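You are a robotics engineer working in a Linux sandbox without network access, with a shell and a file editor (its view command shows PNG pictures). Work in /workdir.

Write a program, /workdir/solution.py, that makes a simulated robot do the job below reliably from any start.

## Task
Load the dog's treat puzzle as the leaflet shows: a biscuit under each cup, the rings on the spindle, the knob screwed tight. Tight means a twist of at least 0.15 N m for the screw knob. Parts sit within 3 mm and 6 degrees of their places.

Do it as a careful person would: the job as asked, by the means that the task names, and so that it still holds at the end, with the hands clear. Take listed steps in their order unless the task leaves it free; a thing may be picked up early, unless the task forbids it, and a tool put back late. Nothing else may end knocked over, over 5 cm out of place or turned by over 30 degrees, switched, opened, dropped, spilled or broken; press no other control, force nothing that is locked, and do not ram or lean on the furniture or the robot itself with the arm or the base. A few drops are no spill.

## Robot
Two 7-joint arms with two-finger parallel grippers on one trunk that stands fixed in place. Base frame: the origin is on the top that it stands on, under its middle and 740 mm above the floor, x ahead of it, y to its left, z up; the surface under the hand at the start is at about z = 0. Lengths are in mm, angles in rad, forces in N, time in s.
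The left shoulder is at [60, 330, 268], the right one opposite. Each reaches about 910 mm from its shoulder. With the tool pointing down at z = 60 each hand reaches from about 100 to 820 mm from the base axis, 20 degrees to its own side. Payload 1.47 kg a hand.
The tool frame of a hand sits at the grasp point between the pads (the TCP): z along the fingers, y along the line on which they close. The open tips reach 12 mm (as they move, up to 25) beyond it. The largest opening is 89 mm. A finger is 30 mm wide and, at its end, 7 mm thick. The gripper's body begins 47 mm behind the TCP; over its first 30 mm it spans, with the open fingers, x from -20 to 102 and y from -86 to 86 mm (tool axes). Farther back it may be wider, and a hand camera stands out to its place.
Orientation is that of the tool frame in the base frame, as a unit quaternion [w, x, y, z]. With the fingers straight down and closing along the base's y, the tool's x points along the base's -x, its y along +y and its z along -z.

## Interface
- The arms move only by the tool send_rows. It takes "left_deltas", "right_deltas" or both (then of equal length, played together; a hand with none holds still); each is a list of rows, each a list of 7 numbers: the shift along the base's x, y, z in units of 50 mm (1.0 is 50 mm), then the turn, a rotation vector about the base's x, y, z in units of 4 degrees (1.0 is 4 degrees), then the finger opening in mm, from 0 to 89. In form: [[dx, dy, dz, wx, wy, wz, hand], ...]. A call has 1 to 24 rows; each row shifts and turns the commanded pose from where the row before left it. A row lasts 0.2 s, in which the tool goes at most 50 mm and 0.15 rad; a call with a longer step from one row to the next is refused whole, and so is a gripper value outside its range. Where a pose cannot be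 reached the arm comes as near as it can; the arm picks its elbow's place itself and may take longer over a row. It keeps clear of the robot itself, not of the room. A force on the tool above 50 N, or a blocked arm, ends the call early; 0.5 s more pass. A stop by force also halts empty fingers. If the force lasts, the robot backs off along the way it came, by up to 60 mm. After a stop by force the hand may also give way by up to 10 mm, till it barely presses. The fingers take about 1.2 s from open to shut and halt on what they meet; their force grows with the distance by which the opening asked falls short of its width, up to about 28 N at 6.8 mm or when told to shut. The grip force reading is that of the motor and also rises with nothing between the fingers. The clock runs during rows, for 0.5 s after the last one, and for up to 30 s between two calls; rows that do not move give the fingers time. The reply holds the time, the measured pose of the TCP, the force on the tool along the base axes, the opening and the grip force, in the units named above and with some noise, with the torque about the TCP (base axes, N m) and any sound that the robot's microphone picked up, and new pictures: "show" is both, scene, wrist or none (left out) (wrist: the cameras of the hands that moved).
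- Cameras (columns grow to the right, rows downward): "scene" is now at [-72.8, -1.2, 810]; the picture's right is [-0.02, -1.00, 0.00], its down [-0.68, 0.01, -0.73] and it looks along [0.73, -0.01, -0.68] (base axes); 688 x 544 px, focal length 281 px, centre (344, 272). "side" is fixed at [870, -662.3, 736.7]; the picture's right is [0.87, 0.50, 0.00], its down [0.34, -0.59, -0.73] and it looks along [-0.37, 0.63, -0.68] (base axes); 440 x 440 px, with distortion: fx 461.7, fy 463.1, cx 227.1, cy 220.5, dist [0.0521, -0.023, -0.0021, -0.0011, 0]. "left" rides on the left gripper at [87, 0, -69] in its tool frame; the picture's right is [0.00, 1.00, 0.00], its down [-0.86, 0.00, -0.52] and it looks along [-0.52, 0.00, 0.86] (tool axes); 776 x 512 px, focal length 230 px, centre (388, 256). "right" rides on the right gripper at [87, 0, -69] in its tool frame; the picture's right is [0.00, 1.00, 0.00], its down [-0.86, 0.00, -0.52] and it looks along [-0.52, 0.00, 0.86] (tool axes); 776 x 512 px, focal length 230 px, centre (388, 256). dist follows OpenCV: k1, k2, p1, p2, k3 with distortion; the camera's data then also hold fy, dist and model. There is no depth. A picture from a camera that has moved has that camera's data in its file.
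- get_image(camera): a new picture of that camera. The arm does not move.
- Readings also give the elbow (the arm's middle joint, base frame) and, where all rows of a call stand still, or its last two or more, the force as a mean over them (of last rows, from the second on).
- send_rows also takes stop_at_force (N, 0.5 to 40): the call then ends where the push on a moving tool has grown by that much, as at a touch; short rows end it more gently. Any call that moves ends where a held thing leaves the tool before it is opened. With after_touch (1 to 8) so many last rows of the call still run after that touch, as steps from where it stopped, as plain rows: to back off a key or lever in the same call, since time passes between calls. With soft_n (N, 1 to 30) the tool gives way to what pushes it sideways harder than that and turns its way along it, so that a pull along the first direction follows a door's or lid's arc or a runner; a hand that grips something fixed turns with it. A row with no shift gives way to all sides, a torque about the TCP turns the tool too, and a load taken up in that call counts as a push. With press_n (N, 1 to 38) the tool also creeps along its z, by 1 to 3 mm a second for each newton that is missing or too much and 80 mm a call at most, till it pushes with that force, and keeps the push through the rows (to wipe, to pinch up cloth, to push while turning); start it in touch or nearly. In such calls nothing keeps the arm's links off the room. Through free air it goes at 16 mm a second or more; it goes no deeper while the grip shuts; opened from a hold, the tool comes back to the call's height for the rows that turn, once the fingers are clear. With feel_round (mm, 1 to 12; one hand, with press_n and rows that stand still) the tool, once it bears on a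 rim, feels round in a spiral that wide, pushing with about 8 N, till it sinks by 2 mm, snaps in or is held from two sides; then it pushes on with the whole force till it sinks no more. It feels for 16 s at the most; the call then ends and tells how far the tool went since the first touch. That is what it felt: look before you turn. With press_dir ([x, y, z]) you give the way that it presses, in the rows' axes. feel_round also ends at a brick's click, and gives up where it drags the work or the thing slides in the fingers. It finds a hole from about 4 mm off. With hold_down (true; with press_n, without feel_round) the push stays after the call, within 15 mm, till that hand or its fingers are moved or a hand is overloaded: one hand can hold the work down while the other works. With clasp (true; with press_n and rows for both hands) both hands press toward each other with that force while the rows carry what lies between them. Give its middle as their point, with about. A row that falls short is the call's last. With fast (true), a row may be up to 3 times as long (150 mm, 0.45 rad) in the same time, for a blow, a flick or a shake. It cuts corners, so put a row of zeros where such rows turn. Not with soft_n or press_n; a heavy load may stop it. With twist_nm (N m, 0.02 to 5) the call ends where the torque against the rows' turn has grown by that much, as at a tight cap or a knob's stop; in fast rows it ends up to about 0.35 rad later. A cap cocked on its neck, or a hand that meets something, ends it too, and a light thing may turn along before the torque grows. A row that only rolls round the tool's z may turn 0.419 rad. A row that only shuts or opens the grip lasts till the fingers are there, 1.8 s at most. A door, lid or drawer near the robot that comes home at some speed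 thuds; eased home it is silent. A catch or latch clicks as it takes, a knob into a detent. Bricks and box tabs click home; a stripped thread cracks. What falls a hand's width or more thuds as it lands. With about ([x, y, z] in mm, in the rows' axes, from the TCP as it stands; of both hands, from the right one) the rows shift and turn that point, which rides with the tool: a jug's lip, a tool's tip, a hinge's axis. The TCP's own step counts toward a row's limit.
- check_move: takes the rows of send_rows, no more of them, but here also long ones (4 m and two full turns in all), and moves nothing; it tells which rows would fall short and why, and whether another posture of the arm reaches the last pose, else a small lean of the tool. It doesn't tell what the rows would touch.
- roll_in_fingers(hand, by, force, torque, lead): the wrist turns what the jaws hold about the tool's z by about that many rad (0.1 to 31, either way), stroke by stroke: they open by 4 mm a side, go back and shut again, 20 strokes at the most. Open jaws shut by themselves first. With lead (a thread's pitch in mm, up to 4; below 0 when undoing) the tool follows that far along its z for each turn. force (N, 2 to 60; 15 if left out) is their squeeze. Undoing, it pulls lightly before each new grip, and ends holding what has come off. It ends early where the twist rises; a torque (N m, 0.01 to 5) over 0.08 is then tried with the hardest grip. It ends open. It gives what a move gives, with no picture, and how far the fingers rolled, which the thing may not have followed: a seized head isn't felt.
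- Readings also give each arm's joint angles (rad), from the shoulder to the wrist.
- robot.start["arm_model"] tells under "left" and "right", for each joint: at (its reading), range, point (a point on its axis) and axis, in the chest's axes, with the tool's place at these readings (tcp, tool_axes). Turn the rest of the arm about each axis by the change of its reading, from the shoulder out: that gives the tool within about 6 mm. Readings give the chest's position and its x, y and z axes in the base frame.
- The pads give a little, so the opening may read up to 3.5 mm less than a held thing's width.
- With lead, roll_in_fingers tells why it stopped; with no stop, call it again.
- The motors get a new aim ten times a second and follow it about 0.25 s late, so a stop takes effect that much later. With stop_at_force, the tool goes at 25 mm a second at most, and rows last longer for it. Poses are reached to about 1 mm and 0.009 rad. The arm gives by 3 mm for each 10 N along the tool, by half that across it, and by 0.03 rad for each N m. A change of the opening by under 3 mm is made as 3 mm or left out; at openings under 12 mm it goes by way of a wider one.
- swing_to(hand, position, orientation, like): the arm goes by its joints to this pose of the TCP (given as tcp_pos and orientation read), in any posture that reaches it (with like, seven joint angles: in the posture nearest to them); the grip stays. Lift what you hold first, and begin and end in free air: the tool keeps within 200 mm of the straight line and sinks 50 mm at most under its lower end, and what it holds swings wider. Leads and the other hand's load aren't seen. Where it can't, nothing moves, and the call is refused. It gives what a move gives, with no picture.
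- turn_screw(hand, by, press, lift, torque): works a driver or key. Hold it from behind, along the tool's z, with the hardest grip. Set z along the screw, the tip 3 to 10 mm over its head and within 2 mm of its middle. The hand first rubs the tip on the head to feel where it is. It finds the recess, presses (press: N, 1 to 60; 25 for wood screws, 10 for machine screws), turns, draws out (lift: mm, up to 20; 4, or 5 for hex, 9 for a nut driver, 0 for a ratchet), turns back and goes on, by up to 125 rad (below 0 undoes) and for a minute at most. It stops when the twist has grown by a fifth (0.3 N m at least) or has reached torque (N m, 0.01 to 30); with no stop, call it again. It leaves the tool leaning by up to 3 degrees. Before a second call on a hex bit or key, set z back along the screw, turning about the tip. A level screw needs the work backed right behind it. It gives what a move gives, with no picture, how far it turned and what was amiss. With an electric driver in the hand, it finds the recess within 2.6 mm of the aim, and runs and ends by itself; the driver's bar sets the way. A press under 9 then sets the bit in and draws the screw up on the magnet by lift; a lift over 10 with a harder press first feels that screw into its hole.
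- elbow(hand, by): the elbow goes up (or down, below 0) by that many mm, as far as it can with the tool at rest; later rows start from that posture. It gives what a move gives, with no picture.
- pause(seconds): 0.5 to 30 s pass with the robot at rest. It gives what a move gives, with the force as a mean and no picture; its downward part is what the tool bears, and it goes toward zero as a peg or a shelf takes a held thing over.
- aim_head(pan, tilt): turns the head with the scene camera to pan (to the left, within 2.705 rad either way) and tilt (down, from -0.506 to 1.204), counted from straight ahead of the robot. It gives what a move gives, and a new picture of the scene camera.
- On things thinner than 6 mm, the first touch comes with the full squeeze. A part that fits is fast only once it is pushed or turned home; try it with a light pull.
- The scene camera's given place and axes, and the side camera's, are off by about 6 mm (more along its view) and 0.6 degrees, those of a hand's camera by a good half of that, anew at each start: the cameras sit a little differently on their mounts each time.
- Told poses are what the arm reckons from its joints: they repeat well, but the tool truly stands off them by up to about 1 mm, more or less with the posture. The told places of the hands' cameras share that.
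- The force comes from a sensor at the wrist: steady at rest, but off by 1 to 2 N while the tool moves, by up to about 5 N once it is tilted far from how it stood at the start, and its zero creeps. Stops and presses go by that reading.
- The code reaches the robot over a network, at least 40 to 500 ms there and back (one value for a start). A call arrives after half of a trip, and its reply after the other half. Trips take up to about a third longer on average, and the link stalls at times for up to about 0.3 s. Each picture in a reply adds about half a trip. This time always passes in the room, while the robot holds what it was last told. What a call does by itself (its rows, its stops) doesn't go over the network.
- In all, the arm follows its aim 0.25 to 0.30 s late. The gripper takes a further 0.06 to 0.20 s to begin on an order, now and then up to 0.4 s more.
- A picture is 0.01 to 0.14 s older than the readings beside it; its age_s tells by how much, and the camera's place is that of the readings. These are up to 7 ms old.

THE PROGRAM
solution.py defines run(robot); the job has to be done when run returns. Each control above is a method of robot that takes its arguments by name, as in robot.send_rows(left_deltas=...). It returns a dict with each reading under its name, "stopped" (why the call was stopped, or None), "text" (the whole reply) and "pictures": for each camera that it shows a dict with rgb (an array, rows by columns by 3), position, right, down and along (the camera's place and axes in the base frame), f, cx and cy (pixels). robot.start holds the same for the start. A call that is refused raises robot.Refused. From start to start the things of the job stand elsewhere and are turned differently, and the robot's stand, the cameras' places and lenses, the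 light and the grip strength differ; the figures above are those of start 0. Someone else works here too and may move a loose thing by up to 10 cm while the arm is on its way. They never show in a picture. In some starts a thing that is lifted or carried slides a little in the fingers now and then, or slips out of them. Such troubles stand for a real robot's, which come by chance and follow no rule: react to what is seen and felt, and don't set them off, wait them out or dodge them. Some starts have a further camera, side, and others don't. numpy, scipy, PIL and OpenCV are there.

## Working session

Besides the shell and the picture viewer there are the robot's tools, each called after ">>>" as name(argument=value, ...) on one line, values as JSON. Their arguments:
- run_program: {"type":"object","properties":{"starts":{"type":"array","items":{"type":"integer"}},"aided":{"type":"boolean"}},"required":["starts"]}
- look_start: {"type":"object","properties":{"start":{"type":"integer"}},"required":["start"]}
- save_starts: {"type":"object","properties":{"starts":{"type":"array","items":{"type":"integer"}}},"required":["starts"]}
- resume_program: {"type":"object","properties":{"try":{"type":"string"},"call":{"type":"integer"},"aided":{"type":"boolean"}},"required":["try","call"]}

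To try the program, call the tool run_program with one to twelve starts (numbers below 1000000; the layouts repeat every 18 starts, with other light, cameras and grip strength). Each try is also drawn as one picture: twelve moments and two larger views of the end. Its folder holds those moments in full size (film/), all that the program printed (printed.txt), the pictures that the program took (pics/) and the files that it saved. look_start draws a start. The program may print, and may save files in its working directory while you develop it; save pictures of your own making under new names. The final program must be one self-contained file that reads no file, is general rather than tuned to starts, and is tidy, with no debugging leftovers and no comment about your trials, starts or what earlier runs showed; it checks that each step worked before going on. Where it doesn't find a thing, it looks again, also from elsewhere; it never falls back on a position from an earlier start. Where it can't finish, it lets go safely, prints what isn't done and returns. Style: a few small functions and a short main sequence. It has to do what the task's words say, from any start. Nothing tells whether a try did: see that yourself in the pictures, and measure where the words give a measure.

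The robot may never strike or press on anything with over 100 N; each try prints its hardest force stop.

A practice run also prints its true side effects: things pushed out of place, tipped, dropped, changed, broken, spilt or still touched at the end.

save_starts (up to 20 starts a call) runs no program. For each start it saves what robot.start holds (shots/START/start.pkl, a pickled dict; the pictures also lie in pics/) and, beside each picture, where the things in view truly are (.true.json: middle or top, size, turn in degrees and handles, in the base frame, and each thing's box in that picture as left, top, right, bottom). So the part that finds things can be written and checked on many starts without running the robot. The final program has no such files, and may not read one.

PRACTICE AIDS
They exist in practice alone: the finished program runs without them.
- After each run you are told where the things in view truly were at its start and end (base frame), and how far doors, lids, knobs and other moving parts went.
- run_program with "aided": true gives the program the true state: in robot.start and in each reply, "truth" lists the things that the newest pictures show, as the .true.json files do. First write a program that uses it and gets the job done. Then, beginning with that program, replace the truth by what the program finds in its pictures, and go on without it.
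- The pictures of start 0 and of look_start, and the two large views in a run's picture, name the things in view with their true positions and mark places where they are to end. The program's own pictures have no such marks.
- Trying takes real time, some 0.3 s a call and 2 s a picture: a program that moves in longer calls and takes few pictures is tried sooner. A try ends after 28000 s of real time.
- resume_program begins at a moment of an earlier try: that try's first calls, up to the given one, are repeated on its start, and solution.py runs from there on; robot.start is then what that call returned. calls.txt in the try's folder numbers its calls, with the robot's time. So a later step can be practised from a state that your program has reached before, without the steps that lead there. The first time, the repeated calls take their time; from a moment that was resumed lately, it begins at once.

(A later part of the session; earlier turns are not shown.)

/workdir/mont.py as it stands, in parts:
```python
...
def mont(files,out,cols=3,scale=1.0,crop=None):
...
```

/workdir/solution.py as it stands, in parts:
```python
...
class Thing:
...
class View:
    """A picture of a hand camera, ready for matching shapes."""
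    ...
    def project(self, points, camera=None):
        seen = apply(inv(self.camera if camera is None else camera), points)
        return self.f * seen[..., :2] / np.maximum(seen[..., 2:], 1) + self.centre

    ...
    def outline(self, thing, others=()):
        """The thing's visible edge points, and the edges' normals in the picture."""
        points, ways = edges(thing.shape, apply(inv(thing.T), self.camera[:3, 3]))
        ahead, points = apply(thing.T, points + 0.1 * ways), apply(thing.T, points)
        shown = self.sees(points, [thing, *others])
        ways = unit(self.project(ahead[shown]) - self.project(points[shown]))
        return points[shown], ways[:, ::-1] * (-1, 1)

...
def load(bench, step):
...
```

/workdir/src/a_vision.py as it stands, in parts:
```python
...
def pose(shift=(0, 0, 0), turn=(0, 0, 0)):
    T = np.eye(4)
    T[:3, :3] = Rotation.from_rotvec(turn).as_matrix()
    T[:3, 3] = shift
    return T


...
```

```bash
cd /workdir && cat src/b_hand.py src/d_dev.py build.py
```

```text
# ---------------------------------------------------------------- the hands

DOWN = pose(turn=(0, pi, 0))
CLEAR = 108             # what is higher than this passes over everything on the top
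NEAREST = 370           # a searching hand keeps this far out, away from the leaflet


def tool_pose(position, yaw, pitch=0):
    """Fingers down; at yaw 0 the camera is on the robot's side, and pitch leans them its way."""
    return pose(position, (0, 0, yaw)) @ DOWN @ pose(turn=(0, pitch, 0))


class Hand:
    def __init__(self, robot, side):
        self.robot, self.side = robot, side
        self.sign = 1 if side == "left" else -1
        self.shoulder = np.array([60, 330 * self.sign, 268])
        self.camera_error = np.eye(4)
        self.opening = 89
        self.held = None        # the held thing, with its pose in the tool frame
        self.offset = 0         # from the told TCP to the one that the camera's place implies
        self.read(robot.start)
        told = View(robot.start["pictures"][side], self.opening, self.camera_error).tool
        self.offset, self.tool = told[:3, 3] - self.tool[:3, 3], told

    def read(self, reply):
        w, x, y, z = reply[f"{self.side}_orientation"]
        self.tool = pose(np.add(reply[f"{self.side}_tcp_pos"], self.offset),
                         Rotation.from_quat((x, y, z, w)).as_rotvec())
        self.width = reply[f"{self.side}_width"]
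        self.reply = reply
        return reply

    def send(self, steps, **options):
        """Plays (shift, turn) steps; tells whether they were stopped."""
        rows = [np.r_[np.divide(shift, 50), np.degrees(turn) / 4, self.opening].tolist()
                for shift, turn in steps]
        for first in range(0, len(rows), 24):
            deltas = {f"{self.side}_deltas": rows[first:first + 24]}
            if self.read(self.robot.send_rows(**deltas, **options))["stopped"]:
                log('   stop', self.reply['stopped'][:90], self.tool[:3, 3], self.reply[self.side + '_contact_force'])  #DEV
                return True
        return False

    def rest(self, rows=1, **options):
        return self.send([(np.zeros(3), np.zeros(3))] * rows, **options)

    def look(self):
        self.rest(show="wrist")
        view = View(self.reply["pictures"][self.side], self.width, self.camera_error)
        self.tool = view.tool
        view.n = dev_record(self)  #DEV
        return view

    def set_opening(self, opening):
        self.opening = float(np.clip(opening, 0, 89))
        self.rest()

    def yaw(self, tool):
        """The tool's yaw, counted within the range of this hand's wrist."""
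        middle = self.sign * radians(155)
        return middle + wrap(np.arctan2(-tool[0, 1], tool[1, 1]) - middle)

    def reaches(self, tool):
        """Whether the arm gets there with a bent elbow and the wrist well within its range."""
        axis = tool[:3, 2]
        flange = tool[:3, 3] - 247 * axis
        inward = self.shoulder - flange
        wrist = flange + 76 * unit(inward - (inward @ axis) * axis)
        return (200 < norm(wrist - self.shoulder) < 600
                and radians(55) < self.sign * self.yaw(tool) < radians(255))

    def steps(self, start, goal, stride):
        swing = self.yaw(goal) - self.yaw(start)
        shift, lean = between(start, nudged(goal, turn=(0, 0, -swing)))
        count = int(max(norm(shift) / stride, (abs(swing) + norm(lean)) / 0.14)) + 1
        way = [nudged(nudged(start, k * shift, k * lean), turn=(0, 0, k * swing))
               for k in np.linspace(0, 1, count + 1)]
        return [between(a, b) for a, b in zip(way, way[1:])]

    def move(self, *goals):
        way = zip((self.tool, *goals), goals)
        if self.send([step for start, goal in way for step in self.steps(start, goal, 40)]):
            raise Trouble(f"the {self.side} arm was stopped: {self.reply['stopped']}")

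    def feel(self, goal, force=4):
        """Goes slowly to the goal or to a touch; tells how far short it stayed."""
        self.send(self.steps(self.tool, goal, 4), stop_at_force=force)
        return norm(between(self.tool, goal)[0])

    def carried(self, tool=None):
        return Thing(self.held.kind, (self.tool if tool is None else tool) @ self.held.T)

    def raised(self, tool):
        """The pose, lifted till the fingers and their load pass over everything."""
        points = [apply(tool, [(x, 0, 25) for x in (-15, 15)])]
        if self.held:
            points += [apply(self.carried(tool).T, p) for p, _ in rims(self.held.shape)]
        return nudged(tool, (0, 0, max(0, CLEAR - np.vstack(points)[:, 2].min())))

    def travel(self, goal):
        """Up, and across to above the goal."""
        self.move(self.raised(self.tool), self.raised(goal))

    def outward(self, point):
        """The yaw that puts the camera on the side away from the shoulder."""
        x, y = point[:2] - self.shoulder[:2]
        return self.sign * np.clip(pi + self.sign * np.arctan2(y, x), radians(110), radians(200))

    def look_down_on(self, point, height):
        yaw = self.outward(np.asarray(point, float))
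        x, y, _ = point + 60 * level(np.array(yaw))
        self.travel(tool_pose((max(x, NEAREST), y, height), yaw))
        return self.look()

    def park(self):
        goal = tool_pose((430, 400 * self.sign, 230), self.sign * radians(160))
        if norm(between(self.tool, goal)[0]) > 5:
            self.travel(goal)

    def grips(self):
        return -5 < self.width - KINDS[self.held.kind].width < 4

    def let_go(self):
        """Opens a little and rises."""
        self.set_opening(max(self.width, self.opening) + 12)
        self.held = None
        self.move(self.raised(self.tool))


def calibrate(hand, around):
    """Finds the board, and from several views of it the camera's true place on the hand."""
    landmarks = grid((-98, 98), (-42, 42), (BOARD_TOP, 60))
    sightings = []
    for yaw, height in ((70, 190), (130, 135), (190, 190), (240, 135)):
        hand.travel(tool_pose((*around[:2], height), hand.sign * radians(yaw)))
        view = hand.look()
        board = search_board(view, around)
        log('calib', view.n, board and (board.T[:3, 3], view.likeness(board)))  #DEV
        if board and view.likeness(board) > 0.4:
            around = board.T[:3, 3]
            sightings.append((view, board, view.project(apply(board.T, landmarks))))
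    if len(sightings) < 3:
        raise Trouble("the puzzle board is not to be seen")

    def unpack(x):
        return pose(x[:3], x[3:6]), pose((x[6], x[7], 0), (0, 0, x[8]))

    def misfit(x):
        error, T = unpack(x)
        return np.concatenate([x[:3] / 6, x[3:6] / 0.012] + [
            (view.project(apply(T, landmarks), view.told @ error) - pixels).ravel()
            for view, _, pixels in sightings])

    T = sightings[-1][1].T
    guess = np.r_[np.zeros(6), T[:2, 3], np.arctan2(T[1, 0], T[0, 0])]
    solved = least_squares(misfit, guess, x_scale="jac", loss="soft_l1", f_scale=0.5)
    hand.camera_error, T = unpack(solved.x)
    log('calibrated', solved.x[:3], np.degrees(solved.x[3:6]), 'board', solved.x[6:8], np.degrees(solved.x[8]), 'rms', solved.fun[6:].reshape(len(sightings), -1).std(1))  #DEV
    if np.abs(solved.fun[6:]).mean() > 1:
        raise Trouble("the views of the puzzle board disagree")
    return Thing("board", T)


import pickle, os
np.set_printoptions(precision=2, suppress=True, linewidth=200)
_n = [0]
def fmt(x):
    if isinstance(x, (tuple, list)): return '(' + ' '.join(fmt(y) for y in x) + ')'
    if isinstance(x, np.ndarray): return '[' + ' '.join(f'{y:.2f}' for y in x.ravel()) + ']'
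    return f'{x:.2f}' if isinstance(x, (float, np.floating)) else str(x)
def log(*a): print(*[fmt(x) for x in a], flush=True)
def dev_record(hand):
    _n[0] += 1
    r = dict(hand.reply); r['pictures'] = {k: {**p, 'rgb': cv2.imencode('.png', p['rgb'])[1]} for k, p in r['pictures'].items()}
    pickle.dump(dict(reply=r, side=hand.side, err=hand.camera_error, held=hand.held and (hand.held.kind, hand.held.T)), open(f'v{_n[0]:03d}.pkl', 'wb'))
    return f'v{_n[0]}'
def dev_truth(hand):
    if 'truth' in hand.reply:
        for t in hand.robot.get_image(camera=hand.side)['truth']:
            if t['tilt']: log('   TRUTH', t['name'], t['centre'], t['yaw'], t['tilt'])
def dev_knob(bench, hand, step):
    seated = line_up(bench, hand, step)
    hand.feel(seated)
    log('knob gap', hand.tool[2, 3] - seated[2, 3])
    def state():
        hand.look()
        log([(t['name'], t['centre'], t['yaw'], t['tilt']) for t in hand.reply.get('truth', []) if t['name'] in ('screw knob', 'puzzle board')])
    state()
    for i in range(8):
        r = hand.read(hand.robot.roll_in_fingers(hand=hand.side, by=6.28, force=15, torque=0.2, lead=2.5))
        log(hand.tool[:3, 3], r['left_moment'], r['left_width'], r['text'].split('head pan')[1].split('\n')[1:])
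        hand.opening = r['left_width']
        state()
    hand.let_go()
import sys,re
final=len(sys.argv)>1 and sys.argv[1]=='final'
s=''.join(open(f'/workdir/src/{f}.py').read() for f in ['a_vision','b_hand','c_task']+([] if final else ['d_dev']))
if final: s=''.join(l for l in s.splitlines(True) if not l.rstrip().endswith('#DEV'))
open('/workdir/solution.py','w').write(s)
compile(s,'solution.py','exec')
```

```bash
cd /workdir && cat src/c_task.py
```

```text
# ---------------------------------------------------------------- the work top

# place: the foot of the part in the board's frame; mouth: the height where it enters.
Step = namedtuple("Step", "kind place mouth")
LEAFLET = (
    [Step("marrow biscuit", (s.x, s.y, BOARD_TOP), BOARD_TOP + 5) for s in SEATS.values()]
    + [Step(f"{c} cup", (s.x, s.y, BOARD_TOP), BOARD_TOP + 8) for c, s in SEATS.items()]
    + [Step(kind, (0, 0, SPINDLE_FOOT + 12 * n), SPINDLE_TOP) for n, kind in enumerate(
        ("ring biscuit", "chew ring", "ring biscuit", "chew ring", "screw knob"))])
LOOKOUTS = ((500, 300, 0), (500, -350, 0), (500, 80, 0), (500, -130, 0))
SURE = 0.42             # the likeness from which a thing counts as seen


def symmetry(kind):
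    """The turn after which a part looks the same, or 0 for a round one."""
    sides = KINDS[kind].shape[0].sides
    return 2 * pi / sides if sides else 0


def resting_poses(kind):
    yaws = np.arange(0, symmetry(kind), radians(9)) if symmetry(kind) else [0]
    return [pose(turn=(0, 0, yaw)) for yaw in yaws]


class Bench:
    """What is known of the things on the top, and the two hands that work there."""

    def __init__(self, robot):
        self.left, self.right = Hand(robot, "left"), Hand(robot, "right")
        self.board = None
        self.loose = []
        self.done = []

    def use(self, hand):
        (self.left if hand is self.right else self.right).park()
        return hand

    def nearer(self, point):
        return self.use(self.left if point[1] > -20 else self.right)

    def fixed(self):
        """The board, and the parts that are in their places on it."""
        return [self.board] + [Thing(s.kind, self.board.T @ pose(s.place)) for s in self.done]

    def floor(self, points):
        """The height of what lies under these points: the board, else a tray or the top."""
        on_board = (np.abs(apply(inv(self.board.T), points)[..., :2]) < (150, 85)).all(-1)
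        return np.where(on_board, BOARD_TOP, 2)

    def track_board(self, view, others=()):
        """Brings the board's pose up to date from a picture of it."""
        others = [*self.fixed()[1:], *others]
        slack = (3, 3, 0.7, 0.15, 0.15, 2)
        start = Thing("board", pose((*self.board.T[:2, 3], 0), (0, 0, np.arctan2(self.board.T[1, 0], self.board.T[0, 0]))))
        board = fit([view], start, slack, others)
        log('   board', view.n, board.T[:3, 3], np.degrees(between(start.T, board.T)[1]), 'like', view.likeness(board, others))  #DEV
        if view.likeness(board, others) < SURE:
            board = search_board(view, start.T[:3, 3])
            if not board or view.likeness(board) < SURE:
                raise Trouble("the puzzle board is not where it was")
        self.board = board

    def detect(self, view, kind, around, radius):
        """The loose parts of a kind that a picture shows near a point, the surest first."""
        spots = grid(span(radius, 3), span(radius, 3), [0]) + (*around[:2], 0)
        spots[:, 2] = self.floor(spots)
        fixed, found = self.fixed(), []
        for rough in candidates(view, kind, resting_poses(kind), spots, fixed, 8, 18):
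            part = fit([view], rough, (3, 3, 2, 0.1, 0.1, 6), fixed)
            likeness = view.likeness(part, fixed)
            if likeness > 0.25: log('   cand', view.n, kind, part.T[:3, 3], likeness)  #DEV
            if likeness > SURE and all(norm(part.middle - t.middle) > 16 for t in fixed):
                found.append((likeness, part))
        found.sort(key=lambda entry: -entry[0])
        parts = []
        for _, part in found:
            if all(norm(part.middle - p.middle) > 12 for p in parts):
                parts.append(part)
        return parts

    def note(self, part):
        self.forget(part)
        self.loose.append(part)

    def forget(self, part):
        self.loose = [t for t in self.loose if norm(t.middle - part.middle) > 15]

    def survey(self, lookout, kinds):
        view = self.nearer(lookout).look_down_on(lookout, 200)
        for kind in kinds:
            for part in self.detect(view, kind, lookout, 210):
                self.note(part)

    def find(self, kind):
        """A loose part of this kind, freshly seen from close above, and that view."""
        for lookout in (None, *LOOKOUTS):
            if lookout:
                self.survey(lookout, [kind])
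            for known in [t for t in self.loose if t.kind == kind]:
                view = self.nearer(known.middle).look_down_on(known.middle, 135)
                self.forget(known)
                for part in self.detect(view, kind, known.middle, 45):
                    if norm(part.middle - known.middle) < 45:
                        self.note(part)
                        return part, view
        raise Trouble(f"no {kind} is to be seen")

    def obstacles(self, part):
        """Points on everything but this part."""
        points = [apply(self.board.T, grid(span(150, 6), span(84, 6), [BOARD_TOP - 1]))]
        for thing in self.fixed() + self.loose:
            if thing is not part:
                points.append(apply(thing.T, edges(thing.shape, np.array([1e3, 0, 0]))[0]))
        return np.vstack(points)


# ---------------------------------------------------------------- picking

def grasp_pose(part, yaw, pitch):
    kind = KINDS[part.kind]
    tips = tool_pose(apply(part.T, (0, 0, kind.hold + 5 * abs(np.sin(pitch)))), yaw, pitch)
    return tips @ pose((0, 0, -tip(kind.width)))


def clearance(tool, opening, points):
    """How far the open hand stays from the points on its way down."""
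    boxes = [*finger_boxes(opening), np.array([(-20, -86, -200), (102, 86, -47)])]
    local = apply(inv(tool), points[norm(points[:, :2] - tool[:2, 3], axis=1) < 200])
    gaps = [norm(np.maximum(np.maximum(low - local, local - high), 0), axis=1) for low, high in boxes]
    return np.min(gaps, initial=50)


def clutter(view, part, tool, opening):
    """How much of an edge, such as a tray's rim, shows where the fingers go down."""
    beside = np.arange(KINDS[part.kind].width / 2 + 4, opening / 2 + 12, 1.5)
    points = apply(tool, grid(span(17, 2), np.r_[beside, -beside], [tip(opening) - 6]))
    pixels = view.project(points[view.sees(points, [part])])
    slope = np.hypot(norm(lookup(view.gx, pixels), axis=1), norm(lookup(view.gy, pixels), axis=1))
    return np.clip(slope - 0.4, 0, 1).sum() / (len(pixels) + 1)


def goal_poses(bench, step):
    """The poses of a part in its place that are as good as each other."""
    yaws = np.arange(0, 2 * pi - 1e-6, symmetry(step.kind) or radians(15))
    return [bench.board.T @ pose(step.place, (0, 0, yaw)) for yaw in yaws]


def plan(bench, step, part, view):
    """The hand, the grasp's yaw and pitch, and the tool's pose at the part's place."""
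    opening = KINDS[part.kind].width + 14
    obstacles, goals, plans = bench.obstacles(part), goal_poses(bench, step), []
    for yaw in radians(np.arange(0, 360, 10)):
        for pitch in radians((0, 10, 20, 28)):
            grasp = grasp_pose(part, yaw, pitch)
            hands = [hand for hand in (bench.left, bench.right) if hand.reaches(grasp)]
            if not hands:
                continue
            gap = clearance(grasp, opening, obstacles)
            cost = 4 * pitch + max(0, 6 - gap) + 8 * clutter(view, part, grasp, opening)
            for hand in hands:
                for goal in goals:
                    tool = goal @ inv(part.T) @ grasp
                    if hand.reaches(tool):
                        awkward = sum(wrap(hand.yaw(T) - hand.outward(T[:3, 3])) ** 2 for T in (grasp, tool))
                        far = hand.sign * part.middle[1] < -20
                        plans.append((cost + 0.3 * awkward + 0.5 * far, hand, yaw, pitch, goal, gap))
    if not plans:
        raise Trouble(f"the {part.kind} is out of reach")
    best = min(plans, key=lambda entry: entry[0])
    log('  plan', best[0], best[1].side, np.degrees(best[2:4]), 'gap', best[5])  #DEV
    return best[1:5]


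def pick(bench, hand, part, above, yaw, pitch):
    hand.opening = KINDS[part.kind].width + 14
    ready = nudged(grasp_pose(part, yaw, pitch), (0, 0, 26))
    hand.travel(ready)
    if hand.feel(ready) > 3:
        raise Trouble(f"something is in the way of the {part.kind}")
    view = hand.look()
    others = [t for t in bench.fixed() + bench.loose if t is not part]
    seen = fit([above, view], part, (3, 3, 3, 0.1, 0.1, 6), others)
    log('  pre', view.n, seen.T[:3, 3], between(part.T, seen.T)[0], 'like', view.likeness(seen, others))  #DEV
    if view.likeness(seen, others) < SURE:
        raise Trouble(f"the {part.kind} is not where it was")
    grasp = grasp_pose(seen, yaw, pitch)
    hand.move(nudged(grasp, (0, 0, 24)))
    if hand.feel(grasp) > 2.5:
        raise Trouble(f"the fingers met something beside the {part.kind}")
    hand.set_opening(0)
    hand.held = Thing(part.kind, inv(hand.tool) @ seen.T)
    hand.held.T[1, 3] = 0
    log('  grip', hand.width, hand.held.T[:3, 3], hand.reply[hand.side + '_contact_force'])  #DEV
    if not hand.grips():
        hand.let_go()
        raise Trouble(f"the fingers missed the {part.kind}")
    bench.forget(part)


# ---------------------------------------------------------------- placing

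def watch_held(hand, view):
    """Brings the pose of the held part up to date from a picture."""
    if not hand.grips():
        raise Trouble(f"the {hand.held.kind} has slipped out")
    axes, expected = view.tool[:3, :3], hand.carried()
    near = fit([view], expected, (1, 0.5, 0.3, 0.5, 0.7, 2), axes=axes)
    poses = [nudged(expected.T, turn=axes[:, 1] * a) for a in radians(span(24, 4))]
    shifts = grid(span(14, 1), [0], span(14, 1)) @ axes.T
    found = [fit([view], rough, (3, 0.5, 3, 0.5, 5, 3), axes=axes)
             for rough in candidates(view, expected.kind, poses, shifts)]
    for t in [near] + found: d, r = between(expected.T, t.T); log('   held', view.n, d @ axes, np.degrees(r @ axes), 'like', view.likeness(t))  #DEV
    for slid in found:
        if view.likeness(slid) > view.likeness(near) + 0.06:
            near = slid
    hand.held.T = inv(view.tool) @ near.T


def seating_pose(bench, hand, step):
    """The tool's pose that puts the held part in its place, with the least turn."""
    part = hand.carried()
    upright = nudged(part.T, turn=np.cross(part.T[:3, 2], (0, 0, 1)))
    if symmetry(step.kind):
        spin = min((between(upright, goal)[1] for goal in goal_poses(bench, step)), key=norm)
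        upright = nudged(upright, turn=(0, 0, spin[2]))
    upright[:3, 3] = apply(bench.board.T, step.place)
    return upright @ inv(hand.held.T)


def line_up(bench, hand, step):
    """Brings the held part to just above its place, by sight; gives the pose to end at."""
    lift = (0, 0, step.mouth - step.place[2] + 4)
    for _ in range(5):
        view = hand.look()
        watch_held(hand, view)
        bench.track_board(view, [hand.carried()])
        seated = seating_pose(bench, hand, step)
        hover = nudged(seated, lift)
        shift, turn = between(hand.tool, hover)
        log('   off', shift, np.degrees(turn))  #DEV
        if norm(shift[:2]) < 0.35 and abs(shift[2]) < 2 and norm(turn) < radians(0.8):
            break
        if shift[2] < -3:
            hand.move(nudged(hover, (0, 0, -shift[2])))
            hand.feel(hover)
        else:
            hand.move(hover)
    return seated


def insert(bench, hand, step):
    for attempt in range(3):
        seated = line_up(bench, hand, step)
        hand.feel(nudged(seated, (0, 0, -2)))
        gap = hand.tool[2, 3] - seated[2, 3]
        log('  insert gap', gap, between(hand.tool, seated)[0], hand.reply[hand.side + '_contact_force'], hand.width)  #DEV
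        if gap < max(2.5, step.mouth - step.place[2] - 4):
            return
        hand.move(nudged(hand.tool, (0, 0, 4)))
    raise Trouble(f"the {step.kind} does not go in")


def in_place(bench, hand, step):
    view = hand.look()
    expected = Thing(step.kind, bench.board.T @ pose(step.place))
    bench.track_board(view, [expected])
    expected = Thing(step.kind, bench.board.T @ pose(step.place))
    others = [t for t in bench.fixed() if not (t.kind == "marrow biscuit" and "cup" in step.kind)]
    part = fit([view], expected, (2, 2, 1, 2, 2, 3), others)
    shift, turn = between(expected.T, part.T)
    log('  check', view.n, shift, np.degrees(turn), 'like', view.likeness(part, others))  #DEV
    return True


def load(bench, step):
    part, view = bench.find(step.kind)
    hand, yaw, pitch, goal = plan(bench, step, part, view)
    pick(bench, bench.use(hand), part, view, yaw, pitch)
    hand.travel(goal @ inv(hand.held.T))
    if step.kind == "screw knob":
        return dev_knob(bench, hand, step)  #DEV
    insert(bench, hand, step)
    hand.let_go()
    if not in_place(bench, hand, step):
        raise Trouble(f"the {step.kind} does not sit right")


def run(robot):
    bench = Bench(robot)
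    bench.left.park()
    bench.board = calibrate(bench.use(bench.left), (500, -50))
    bench.survey(LOOKOUTS[0], [kind for kind in KINDS if kind != "board" and "biscuit" not in kind])
    calibrate(bench.use(bench.right), bench.board.T[:3, 3])
    bench.survey(LOOKOUTS[1], ["marrow biscuit", "ring biscuit"])
    for step in LEAFLET:
        for attempt in range(3):
            log('STEP', step.kind, step.place, attempt, 't', bench.left.reply['clock'], bench.right.reply['clock'])  #DEV
            try:
                load(bench, step)
                bench.done.append(step)
                break
            except Trouble as trouble:
                print('TROUBLE', trouble)
                for hand in (bench.left, bench.right):
                    dev_truth(hand)  #DEV
                    if hand.held:
                        hand.let_go()
        else:
            return
```

```bash
cd /workdir && sed -n 300,500p runs/006_start2/printed.txt; ls runs/006_start2 | head -20; ls runs/006_start2/film; cat mont.py
```

```text
   off [0.50 0.59 0.35] [-0.33 -0.10 0.00]
   held v86 [-0.07 0.01 -0.03] [-0.01 -0.23 0.00] like 0.71
   held v86 [-0.07 -0.00 -0.22] [0.00 -0.64 0.00] like 0.70
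   board v86 [458.27 -53.28 -0.02] [0.05 -0.01 0.01] like 0.82
   off [-0.54 -0.41 -0.26] [0.02 -0.27 0.00]
   held v87 [-0.02 -0.02 -0.02] [0.01 -0.10 0.01] like 0.71
   held v87 [0.07 -0.02 -0.21] [-0.00 -0.27 -0.01] like 0.71
   board v87 [458.23 -53.25 0.05] [0.06 -0.02 -0.01] like 0.81
   off [0.54 0.59 -0.11] [-0.06 0.15 0.00]
   stop stopped in row 4 (left hand): the force on the tool changed by as much as was asked; the c [460.06 -54.63 115.45] (-0.60 -0.20 0.40)
  insert gap 49.08 [-0.40 -0.39 -49.08] (-0.60 -0.20 0.40) 46.40
   held v88 [0.13 0.03 -0.03] [0.03 -0.41 0.05] like 0.70
   held v88 [0.34 0.04 -0.60] [0.02 -1.02 0.06] like 0.69
   board v88 [458.21 -53.19 0.04] [0.06 -0.01 -0.01] like 0.82
   off [-0.32 -0.31 3.28] [-0.37 -0.09 -0.00]
   held v89 [-0.06 -0.00 -0.04] [0.02 -0.24 0.03] like 0.71
   held v89 [0.02 -0.00 -0.37] [0.03 -0.69 0.07] like 0.71
   board v89 [458.06 -53.20 0.21] [0.05 -0.02 0.01] like 0.82
   off [-0.18 0.39 0.11] [-0.06 -0.26 -0.00]
   held v90 [-0.03 -0.00 -0.03] [0.02 -0.15 0.03] like 0.71
   held v90 [0.06 -0.00 -0.30] [0.03 -0.46 0.08] like 0.71
   board v90 [458.07 -53.20 0.20] [0.05 -0.02 -0.00] like 0.82
   off [-0.19 0.43 0.08] [-0.19 -0.35 0.00]
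   held v91 [-0.04 -0.00 -0.03] [0.02 -0.12 0.03] like 0.70
   held v91 [0.08 0.01 -0.32] [0.02 -0.39 0.07] like 0.70
   board v91 [458.11 -53.22 0.03] [0.05 -0.01 -0.00] like 0.82
   off [-0.07 -0.58 -0.74] [-0.29 0.05 -0.00]
   held v92 [-0.04 -0.02 -0.02] [0.01 -0.10 0.01] like 0.70
   held v92 [0.16 -0.01 -0.22] [-0.00 -0.02 0.00] like 0.70
   board v92 [458.05 -53.24 0.18] [0.05 -0.02 0.02] like 0.83
   off [-0.16 -0.21 0.60] [0.14 -0.01 -0.00]
   stop stopped in row 4 (left hand): the force on the tool changed by as much as was asked; the c [458.76 -54.13 115.35] (-1.10 -0.40 0.60)
  insert gap 48.96 [0.44 -0.50 -48.96] (-1.10 -0.40 0.60) 46.40
TROUBLE the chew ring does not go in
   TRUTH ring biscuit (534.00 -26.00 27.00) 115.00 180
   TRUTH chew ring (460.00 -56.00 101.00) 35.00 1
   TRUTH ring biscuit (534.00 -26.00 27.00) 115.00 180
STEP chew ring (0 0 38.50) 1 t 511.30 442.10
   cand v93 chew ring [525.76 184.90 3.34] 0.86
  plan 0.09 left [180.00 0.00] gap 31.20
  pre v94 [525.78 185.03 3.72] [0.02 0.13 0.39] like 0.82
  grip 47.20 [-0.03 0.00 24.52] (-1.10 -0.50 1.30)
   held v95 [-0.10 0.03 0.09] [-0.01 -0.09 -0.00] like 0.59
   held v95 [-4.21 -0.17 3.98] [-0.01 -2.48 -0.01] like 0.69
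   board v95 [458.18 -53.50 -0.05] [0.04 -0.01 -0.00] like 0.80
   off [2.53 -1.47 -8.68] [-1.47 -1.98 -0.00]
   held v96 [-0.01 -0.02 -0.05] [0.01 -0.07 0.01] like 0.68
   held v96 [0.58 -0.05 -0.72] [0.04 0.09 0.06] like 0.70
   board v96 [458.12 -53.52 0.04] [0.02 -0.00 -0.02] like 0.79
   off [-0.27 0.98 0.07] [0.11 -0.13 0.00]
   held v97 [0.03 0.01 -0.03] [-0.00 -0.01 -0.00] like 0.69
   held v97 [0.46 -0.01 -0.47] [0.00 0.19 0.01] like 0.70
   board v97 [458.24 -53.10 0.19] [0.01 0.01 -0.00] like 0.79
   off [-0.25 0.03 -0.81] [0.10 -0.14 0.00]
   stop stopped in row 4 (left hand): the force on the tool changed by as much as was asked; the c [460.26 -55.23 115.25] (-0.90 -0.50 0.80)
  insert gap 47.98 [0.19 0.24 -47.98] (-0.90 -0.50 0.80) 47.20
   board v98 [458.08 -53.30 0.14] [0.00 0.03 0.02] like 0.75
  check v98 [0.05 0.67 -0.22] [0.77 -0.11 -0.00] like 0.47
STEP ring biscuit (0 0 50.50) 0 t 544.80 442.10
   cand v99 ring biscuit [423.78 -395.54 3.40] 0.80
  plan 0.07 right [180.00 0.00] gap 50.00
  pre v100 [423.80 -395.79 3.62] [0.02 -0.25 0.22] like 0.76
  grip 40.80 [0.49 0.00 25.69] (-0.60 -0.50 3.60)
   held v101 [-0.10 -0.06 0.07] [0.03 -0.44 0.01] like 0.53
   held v101 [-2.65 0.05 3.12] [0.04 -1.70 0.04] like 0.66
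   board v101 [458.91 -54.13 -0.29] [-0.05 0.04 0.41] like 0.76
   off [3.31 0.74 -9.24] [1.13 -1.26 0.00]
   held v102 [0.01 0.02 -0.00] [0.04 -0.02 0.02] like 0.67
   held v102 [0.02 0.01 -0.03] [0.04 -0.05 0.04] like 0.67
   board v102 [459.00 -53.96 -0.32] [-0.03 0.09 -0.02] like 0.77
   off [0.68 -0.15 0.35] [0.06 0.19 0.00]
   held v103 [-0.01 -0.00 -0.00] [0.03 -0.01 0.01] like 0.67
   held v103 [-0.01 -0.00 -0.01] [0.04 -0.03 0.03] like 0.67
   board v103 [458.81 -54.00 -0.12] [-0.02 0.05 0.01] like 0.77
   off [-0.35 -0.01 0.39] [-0.47 0.15 -0.00]
   stop stopped in row 4 (right hand): the force on the tool changed by as much as was asked; the  [460.31 -53.20 116.52] (0.30 -0.10 0.30)
  insert gap 37.27 [-0.32 0.04 -37.27] (0.30 -0.10 0.30) 40.40
   held v104 [0.14 -0.04 0.02] [0.04 -0.32 0.03] like 0.63
   held v104 [-0.09 -0.01 -0.02] [0.03 -1.16 0.04] like 0.62
   board v104 [458.93 -53.84 -0.38] [0.01 0.05 -0.01] like 0.74
   off [0.04 -0.25 3.24] [-0.31 -0.13 -0.00]
   held v105 [-0.06 -0.00 0.01] [0.03 -0.25 0.02] like 0.65
   held v105 [-0.22 0.01 -0.05] [0.01 -0.87 0.02] like 0.65
   board v105 [458.96 -53.96 -0.26] [-0.03 0.08 -0.00] like 0.74
   off [-0.26 0.45 0.15] [0.32 -0.34 -0.00]
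   held v106 [-0.07 0.01 -0.00] [0.03 -0.20 0.02] like 0.66
   held v106 [-0.18 0.02 -0.05] [0.02 -0.69 0.04] like 0.66
   board v106 [459.01 -53.92 -0.08] [-0.01 0.06 0.00] like 0.76
   off [-0.29 -0.53 0.23] [0.40 -0.52 0.00]
   held v107 [-0.04 0.00 0.00] [0.02 -0.13 0.01] like 0.67
   held v107 [-0.13 0.01 -0.00] [0.01 -0.42 0.02] like 0.67
   board v107 [458.98 -54.04 -0.29] [-0.02 0.06 0.02] like 0.75
   off [-0.22 0.37 0.29] [-0.27 0.06 0.00]
   held v108 [-0.03 0.00 -0.00] [-0.00 -0.11 -0.00] like 0.65
   held v108 [-0.09 0.01 -0.03] [-0.00 -0.34 -0.01] like 0.65
   board v108 [459.06 -53.83 -0.36] [-0.02 0.06 -0.02] like 0.77
   off [0.42 -0.12 -0.57] [0.28 -0.00 -0.00]
   stop stopped in row 4 (right hand): the force on the tool changed by as much as was asked; the  [459.11 -53.40 115.92] (0.20 -0.10 -0.20)
  insert gap 36.87 [0.76 0.18 -36.87] (0.20 -0.10 -0.20) 40.40
   held v109 [0.18 -0.04 0.02] [0.04 -0.37 0.03] like 0.64
   held v109 [0.12 -0.01 -0.44] [-0.03 -1.69 -0.07] like 0.64
   board v109 [459.00 -53.95 -0.30] [-0.01 0.04 -0.02] like 0.74
   off [-0.20 -0.52 3.40] [-0.03 -0.35 -0.00]
   held v110 [-0.06 -0.02 0.00] [0.03 -0.28 0.02] like 0.66
   held v110 [-0.24 -0.01 0.04] [0.01 -0.82 0.03] like 0.66
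   board v110 [458.90 -54.04 -0.27] [-0.02 0.06 0.02] like 0.74
   off [-0.20 0.44 0.44] [0.10 -0.09 0.00]
   held v111 [-0.05 -0.01 -0.01] [0.02 -0.20 0.01] like 0.65
   held v111 [-0.28 -0.00 0.39] [0.02 -0.07 0.04] like 0.65
   board v111 [459.06 -54.06 -0.18] [-0.02 0.06 0.01] like 0.74
   off [-0.19 -0.60 -0.47] [0.20 -0.26 0.00]
   held v112 [-0.06 0.01 -0.01] [0.02 -0.19 0.02] like 0.65
   held v112 [-0.10 0.02 -0.09] [0.01 -0.54 0.03] like 0.66
   board v112 [458.99 -53.90 -0.24] [-0.01 0.07 -0.01] like 0.74
   off [-0.30 0.44 0.57] [0.29 -0.43 -0.00]
   held v113 [-0.02 -0.00 -0.02] [-0.00 -0.14 -0.01] like 0.66
   held v113 [0.00 -0.00 -0.19] [-0.02 -0.47 -0.05] like 0.66
   board v113 [459.13 -53.99 -0.34] [-0.02 0.04 0.03] like 0.76
   off [0.35 -0.31 -0.35] [-0.15 -0.05 0.00]
   stop stopped in row 4 (right hand): the force on the tool changed by as much as was asked; the  [459.41 -53.80 115.92] (-0.10 0.20 -0.30)
  insert gap 36.86 [0.04 0.09 -36.86] (-0.10 0.20 -0.30) 40.40
TROUBLE the ring biscuit does not go in
   TRUTH ring biscuit (460.00 -54.00 101.00) 128.00 1
   TRUTH chew ring (496.00 -88.00 27.00) 49.00 180
   TRUTH ring biscuit (534.00 -26.00 27.00) 115.00 180
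   TRUTH ring biscuit (461.00 -54.00 101.00) 128.00 1
   TRUTH chew ring (496.00 -88.00 27.00) 49.00 180
   TRUTH ring biscuit (534.00 -26.00 27.00) 115.00 180
STEP ring biscuit (0 0 50.50) 1 t 548.90 613.00
   cand v114 ring biscuit [523.88 362.59 2.22] 0.28
   cand v115 ring biscuit [409.82 -142.54 20.83] 0.27
   cand v116 ring biscuit [532.55 -25.44 20.23] 0.62
   cand v117 ring biscuit [534.81 -25.85 19.71] 0.63
  plan 1.51 right [240.00 0.00] gap 4.56
  pre v118 [534.43 -25.73 19.17] [-0.38 0.11 -0.55] like 0.59
  grip 40.00 [-0.28 0.00 26.15] (-0.20 0.00 0.40)
   held v119 [-0.71 0.17 -0.04] [0.02 -0.17 -0.00] like 0.46
   held v119 [-1.12 0.07 -0.10] [0.01 2.56 -0.01] like 0.47
   board v119 [459.09 -53.86 -0.31] [-0.02 0.08 -0.02] like 0.77
   off [0.26 1.33 -12.32] [0.24 -0.43 0.00]
   held v120 [-0.15 -0.07 -0.01] [0.04 -0.23 0.00] like 0.44
   held v120 [-1.51 -0.08 0.92] [0.04 2.24 -0.05] like 0.44
   board v120 [458.69 -53.98 -0.30] [-0.03 0.07 0.02] like 0.75
   off [-0.15 -0.26 0.14] [0.36 -0.18 0.00]
  insert gap -0.99 [-0.33 -0.39 0.99] (0.40 0.30 1.80) 40.00
   board v121 [459.02 -54.07 -0.15] [-0.02 0.06 -0.02] like 0.72
  check v121 [0.40 0.95 -0.69] [1.68 -3.04 -0.01] like 0.55
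STEP chew ring (0 0 62.50) 0 t 633.40 666.50
   cand v124 chew ring [494.16 -87.18 21.02] 0.79
   cand v125 chew ring [496.12 -87.27 20.30] 0.86
  plan 0.94 right [140.00 0.00] gap 5.50
  pre v126 [496.13 -87.29 20.28] [0.00 -0.02 -0.03] like 0.86
  grip 47.20 [-0.03 0.00 25.04] (-0.30 0.00 0.70)
   held v127 [-0.11 -0.19 -0.00] [0.00 -0.17 0.00] like 0.62
   held v127 [-3.96 0.04 4.09] [-0.00 -1.79 -0.00] like 0.66
   board v127 [458.85 -53.75 -0.36] [-0.03 0.05 0.01] like 0.75
   off [-0.24 0.89 -12.91] [-0.05 0.31 -0.00]
   held v128 [-0.02 -0.04 0.01] [0.02 -0.10 0.00] like 0.63
   held v128 [-2.42 0.10 2.51] [0.04 -1.18 0.03] like 0.68
   board v128 [459.00 -54.14 -0.45] [-0.00 0.05 -0.01] like 0.75
   off [0.92 -0.31 -0.21] [0.09 0.19 -0.00]
   held v129 [-0.04 -0.02 0.01] [0.03 -0.08 0.00] like 0.63
   held v129 [-3.44 0.19 3.71] [0.04 -1.40 0.04] like 0.67
   board v129 [459.01 -54.18 -0.30] [0.01 0.04 0.00] like 0.74
   off [-0.15 -0.28 -0.03] [0.11 -0.41 -0.00]
   stop stopped in row 9 (right hand): the force on the tool changed by as much as was asked; the  [459.41 -53.80 86.92] (0.00 0.30 0.60)
  insert gap -0.35 [-0.13 -0.56 0.35] (0.00 0.30 0.60) 50.10
   board v130 [459.02 -54.06 -0.29] [-0.04 0.04 0.02] like 0.72
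  check v130 [0.36 0.24 -0.13] [0.39 0.03 -0.00] like 0.78
STEP screw knob (0 0 74.50) 0 t 687.20 723.70
   cand v131 screw knob [525.90 352.32 3.25] 0.60
  plan 0.01 left [190.00 0.00] gap 50.00
  pre v132 [525.84 352.64 3.62] [-0.06 0.32 0.37] like 0.62
  grip 35.20 [0.19 0.00 27.53] (-0.80 -1.10 1.30)
   held v133 [-0.06 -0.21 0.04] [0.00 -0.06 -0.00] like 0.60
   held v133 [-6.47 -0.15 11.81] [-0.08 7.54 0.28] like 0.55
   board v133 [457.87 -53.80 0.16] [0.06 0.01 -0.49] like 0.81
   off [-0.65 -0.16 -12.53] [-0.26 -0.19 -0.00]
   held v134 [-0.00 0.06 0.04] [-0.06 0.03 0.00] like 0.61
   held v134 [-2.47 0.03 4.62] [-0.06 2.98 0.10] like 0.63
   board v134 [458.50 -53.49 0.06] [0.07 -0.01 0.03] like 0.83
   off [0.16 0.13 -0.31] [0.30 0.31 0.00]
   stop stopped in row 5 (left hand): the force on the tool changed by as much as was asked; the c [458.16 -53.33 112.25] (-0.80 -0.70 1.30)
knob gap 10.08
((puzzle board (458.00 -55.00 46.00) 96.00 0) (screw knob (458.00 -55.00 99.00) 36.00 0))
[458.06 -53.93 111.85] (0.11 -0.16 0.01) 53.20 (fingers rolled: 6.283 strokes: 3)
((puzzle board (458.00 -55.00 46.00) 96.00 0) (screw knob (458.00 -55.00 98.00) 34.00 0))
[457.86 -53.63 110.25] (0.11 -0.16 0.01) 52.00 (fingers rolled: 6.283 strokes: 3)
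((puzzle board (458.00 -55.00 46.00) 96.00 0) (screw knob (458.00 -55.00 96.00) 33.00 0))
[457.86 -53.73 109.15] (0.17 -0.17 0.02) 52.00 (fingers rolled: 6.283 strokes: 3)
((puzzle board (458.00 -55.00 46.00) 96.00 0) (screw knob (458.00 -55.00 94.00) 33.00 0))
[458.16 -54.13 107.95] (0.16 -0.19 0.02) 52.00 (fingers rolled: 6.283 strokes: 3)
((puzzle board (458.00 -55.00 46.00) 96.00 0) (screw knob (458.00 -55.00 92.00) 32.00 0))
[457.96 -54.03 106.85] (0.15 -0.18 0.02) 52.00 (fingers rolled: 6.283 strokes: 3)
((puzzle board (458.00 -55.00 46.00) 96.00 0) (screw knob (458.00 -55.00 91.00) 32.00 0))
[457.46 -54.13 104.75] (0.16 -0.19 0.02) 52.00 (fingers rolled: 5.445 strokes: 4 stopped: the twist at the wrist rose to the torque asked for)
((puzzle board (458.00 -55.00 46.00) 96.00 0) (screw knob (458.00 -55.00 89.00) 32.00 0))
[457.46 -53.93 104.55] (0.22 -0.17 0.02) 52.00 (fingers rolled: 0.017 strokes: 2 stopped: the twist at the wrist rose to the torque asked for)
((puzzle board (458.00 -55.00 46.00) 96.00 0) (screw knob (458.00 -55.00 89.00) 27.00 0))
[456.76 -53.23 104.25] (0.16 -0.18 0.02) 52.00 (fingers rolled: 0.017 strokes: 2 stopped: the twist at the wrist rose to the torque asked for)
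((puzzle board (459.00 -54.00 46.00) 93.00 0) (screw knob (459.00 -54.00 89.00) 25.00 0))
calls.txt
film
film.png
pics
printed.txt
solution.py
v001.pkl
v002.pkl
v003.pkl
v004.pkl
v005.pkl
v006.pkl
v007.pkl
v008.pkl
v009.pkl
v010.pkl
v011.pkl
v012.pkl
v013.pkl
v014.pkl
00_0s.png
01_37s.png
02_75s.png
03_100s.png
04_148s.png
05_209s.png
06_294s.png
07_412s.png
08_568s.png
09_670s.png
10_808s.png
11_971s.png
import sys,numpy as np
from PIL import Image
def mont(files,out,cols=3,scale=1.0,crop=None):
    ims=[Image.open(f).convert('RGB') if isinstance(f,str) else Image.fromarray(f) for f in files]
    if crop: ims=[i.crop(crop) for i in ims]
    ims=[i.resize((int(i.width*scale),int(i.height*scale)),Image.LANCZOS) for i in ims]
    w=max(i.width for i in ims);h=max(i.height for i in ims)
    rows=(len(ims)+cols-1)//cols
    M=Image.new('RGB',(w*cols,h*rows))
    for k,i in enumerate(ims): M.paste(i,((k%cols)*w,(k//cols)*h))
    M.save(out)
```

```bash
cd /workdir && cat > dv.py <<'EOF'
import pickle, cv2, numpy as np, importlib, sys
import solution as S
from solution import *
from mont import mont
def loadv(run,n):
    d=pickle.load(open(f'/workdir/runs/{run}/v{n:03d}.pkl','rb'))
    r=d['reply']; side=d['side']
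    p=dict(r['pictures'][side]); p['rgb']=cv2.imdecode(p['rgb'],1)
    v=View(p,r[side+'_width'],d['err']); v.rgb=p['rgb']; v.reply=r; v.side=side; v.n=n
    v.held=d['held'] and Thing(d['held'][0], v.tool@d['held'][1])
    v.truth=r.get('truth')
    return v
def overlay(v,things,centre=None,half=70,z=5,others=(),cols=((255,0,0),(0,255,0),(0,255,255),(255,255,0))):
    c=v.project(things[0].middle if centre is None else np.array(centre,float))
    x0,y0=int(c[0]-half),int(c[1]-half)
    M=np.array([[z,0,-x0*z+(z-1)/2],[0,z,-y0*z+(z-1)/2]],float)
    im=cv2.warpAffine(v.rgb,M,(2*half*z,2*half*z),flags=cv2.INTER_CUBIC)
    for t,col in zip(things,cols*5):
        if t is None: continue
        pts,_=v.outline(t,others)
        for p in v.project(pts):
            q=M@np.r_[p,1]
            cv2.circle(im,(int(round(q[0])),int(round(q[1]))),1,col,-1)
    cv2.putText(im,f'v{v.n}',(5,20),0,0.6,(255,255,255),2)
    return im
EOF
python3 - <<'EOF'
from dv import *
ims=[]
for n in (72,78,101,119,127,133):
    v=loadv('006_start2',n); ims.append(overlay(v,[v.held],half=65,z=5))
mont(ims,'view/a.png',3)
EOF
```

```text
(no output)
```

View /workdir/view/a.png

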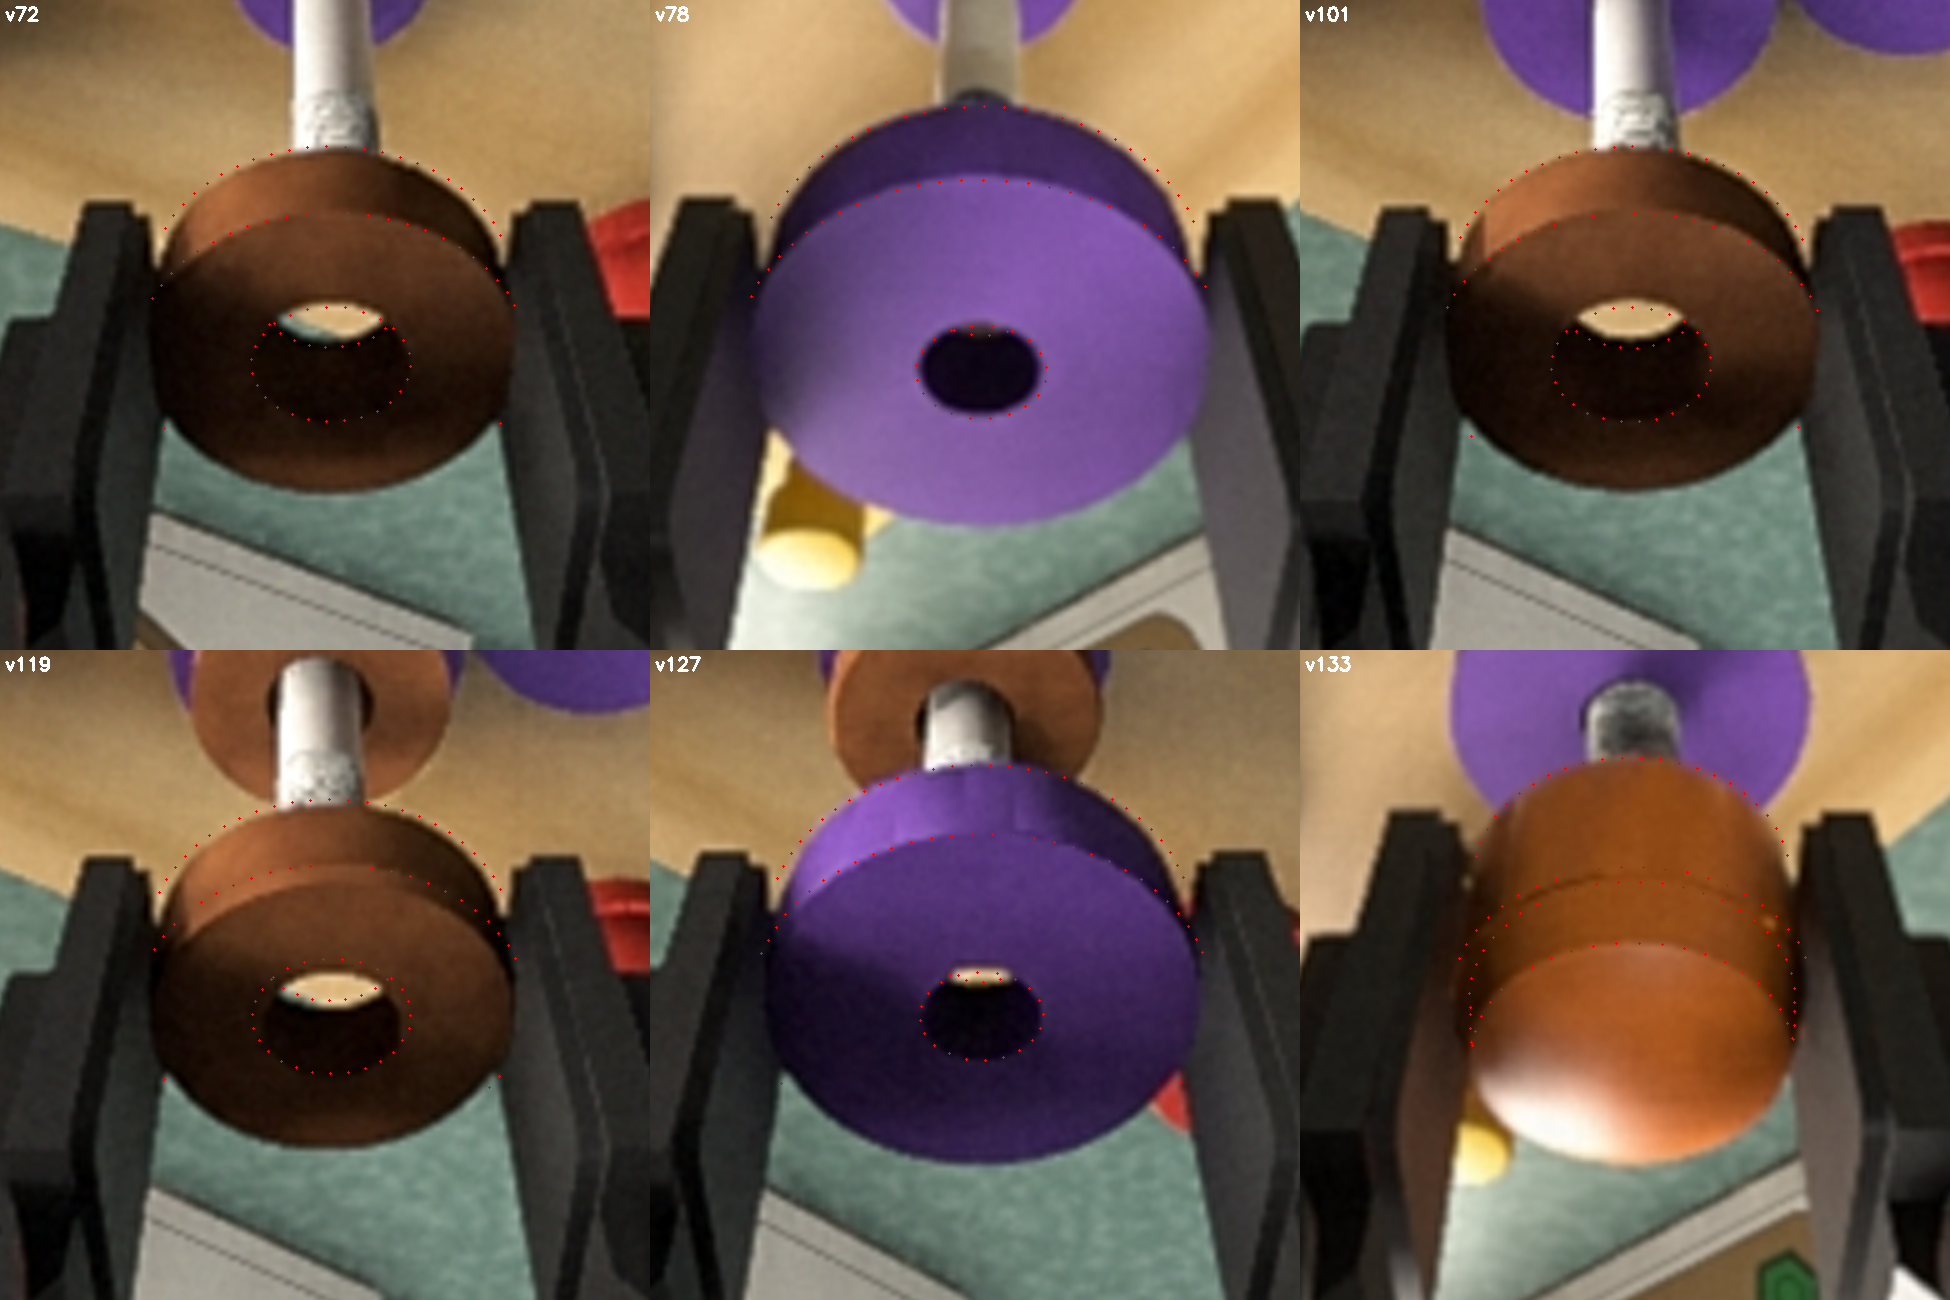

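```bash
cd /workdir && python3 - <<'EOF'
from dv import *
ims=[]
for n,kind,p in ((71,'ring biscuit',(420.50,-315.93,3.73)),(77,'chew ring',(525.60,266.76,3.59)),(118,'ring biscuit',(534.43,-25.73,19.17))):
    v=loadv('006_start2',n); ims.append(overlay(v,[Thing(kind,pose(p))],half=65,z=5))
for n in (13,21,29):
    v=loadv('006_start2',n); ims.append(overlay(v,[v.held],half=40,z=8))
mont(ims,'view/a.png',3)
for n in (13,21,29,37,43,51,72,78,95,101,119,127,129,133):
    v=loadv('006_start2',n); r=v.reply; print(n,v.held.kind,r[v.side+'_width'],r[v.side+'_grasp_force'])
print(r['text'])
EOF
```

```text
13 marrow biscuit 17.6 28.1
21 marrow biscuit 18.5 28.0
29 marrow biscuit 17.2 28.1
37 marrow biscuit 18.9 27.8
43 red cup 19.6 28.2
51 yellow cup 20.0 28.0
72 ring biscuit 40.0 24.9
78 chew ring 46.4 24.3
95 chew ring 47.2 24.3
101 ring biscuit 40.4 26.6
119 ring biscuit 40.0 24.5
127 chew ring 47.2 23.8
129 chew ring 47.2 23.4
133 screw knob 35.2 28.3
clock: 748.7
left_tcp_pos: [458.2, -54.6, 135.2]
left_orientation: [0.002, 0.928, -0.372, -0.003]
left_contact_force: [-1.2, -0.7, 0.6]
left_mean force: [-1.05, -0.6, 0.79]
left_moment: [0.1, -0.19, 0.02]
left_width: 35.2
left_grasp_force: 28.3
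left_joint angles: [0.703, 0.377, 0.07, 1.824, -0.024, 0.948, 0.021]
left_elbow: [177.0, 226.1, 521.1]
right_tcp_pos: [429.8, -400.9, 229.7]
right_orientation: [0.002, 0.984, 0.176, 0.001]
right_contact_force: [-0.3, 0.3, -0.1]
right_mean force: [-0.19, 0.29, -0.17]
right_moment: [-0.05, -0.03, 0.0]
right_width: 62.0
right_grasp_force: 0.1
right_joint angles: [1.203, -0.881, -1.086, 2.297, -0.766, 1.417, 0.115]
right_elbow: [27.1, -543.0, 473.0]
left joints allow a turn about the tool's z of: [3.665, -3.665]
chest position: [0.1, 0.0, 268.0]
chest axes: [[1.0, 0.0, 0.0], [0.0, 1.0, 0.0], [0.0, 0.0, 1.0]]
head pan, tilt: [0.019, 0.948]
```

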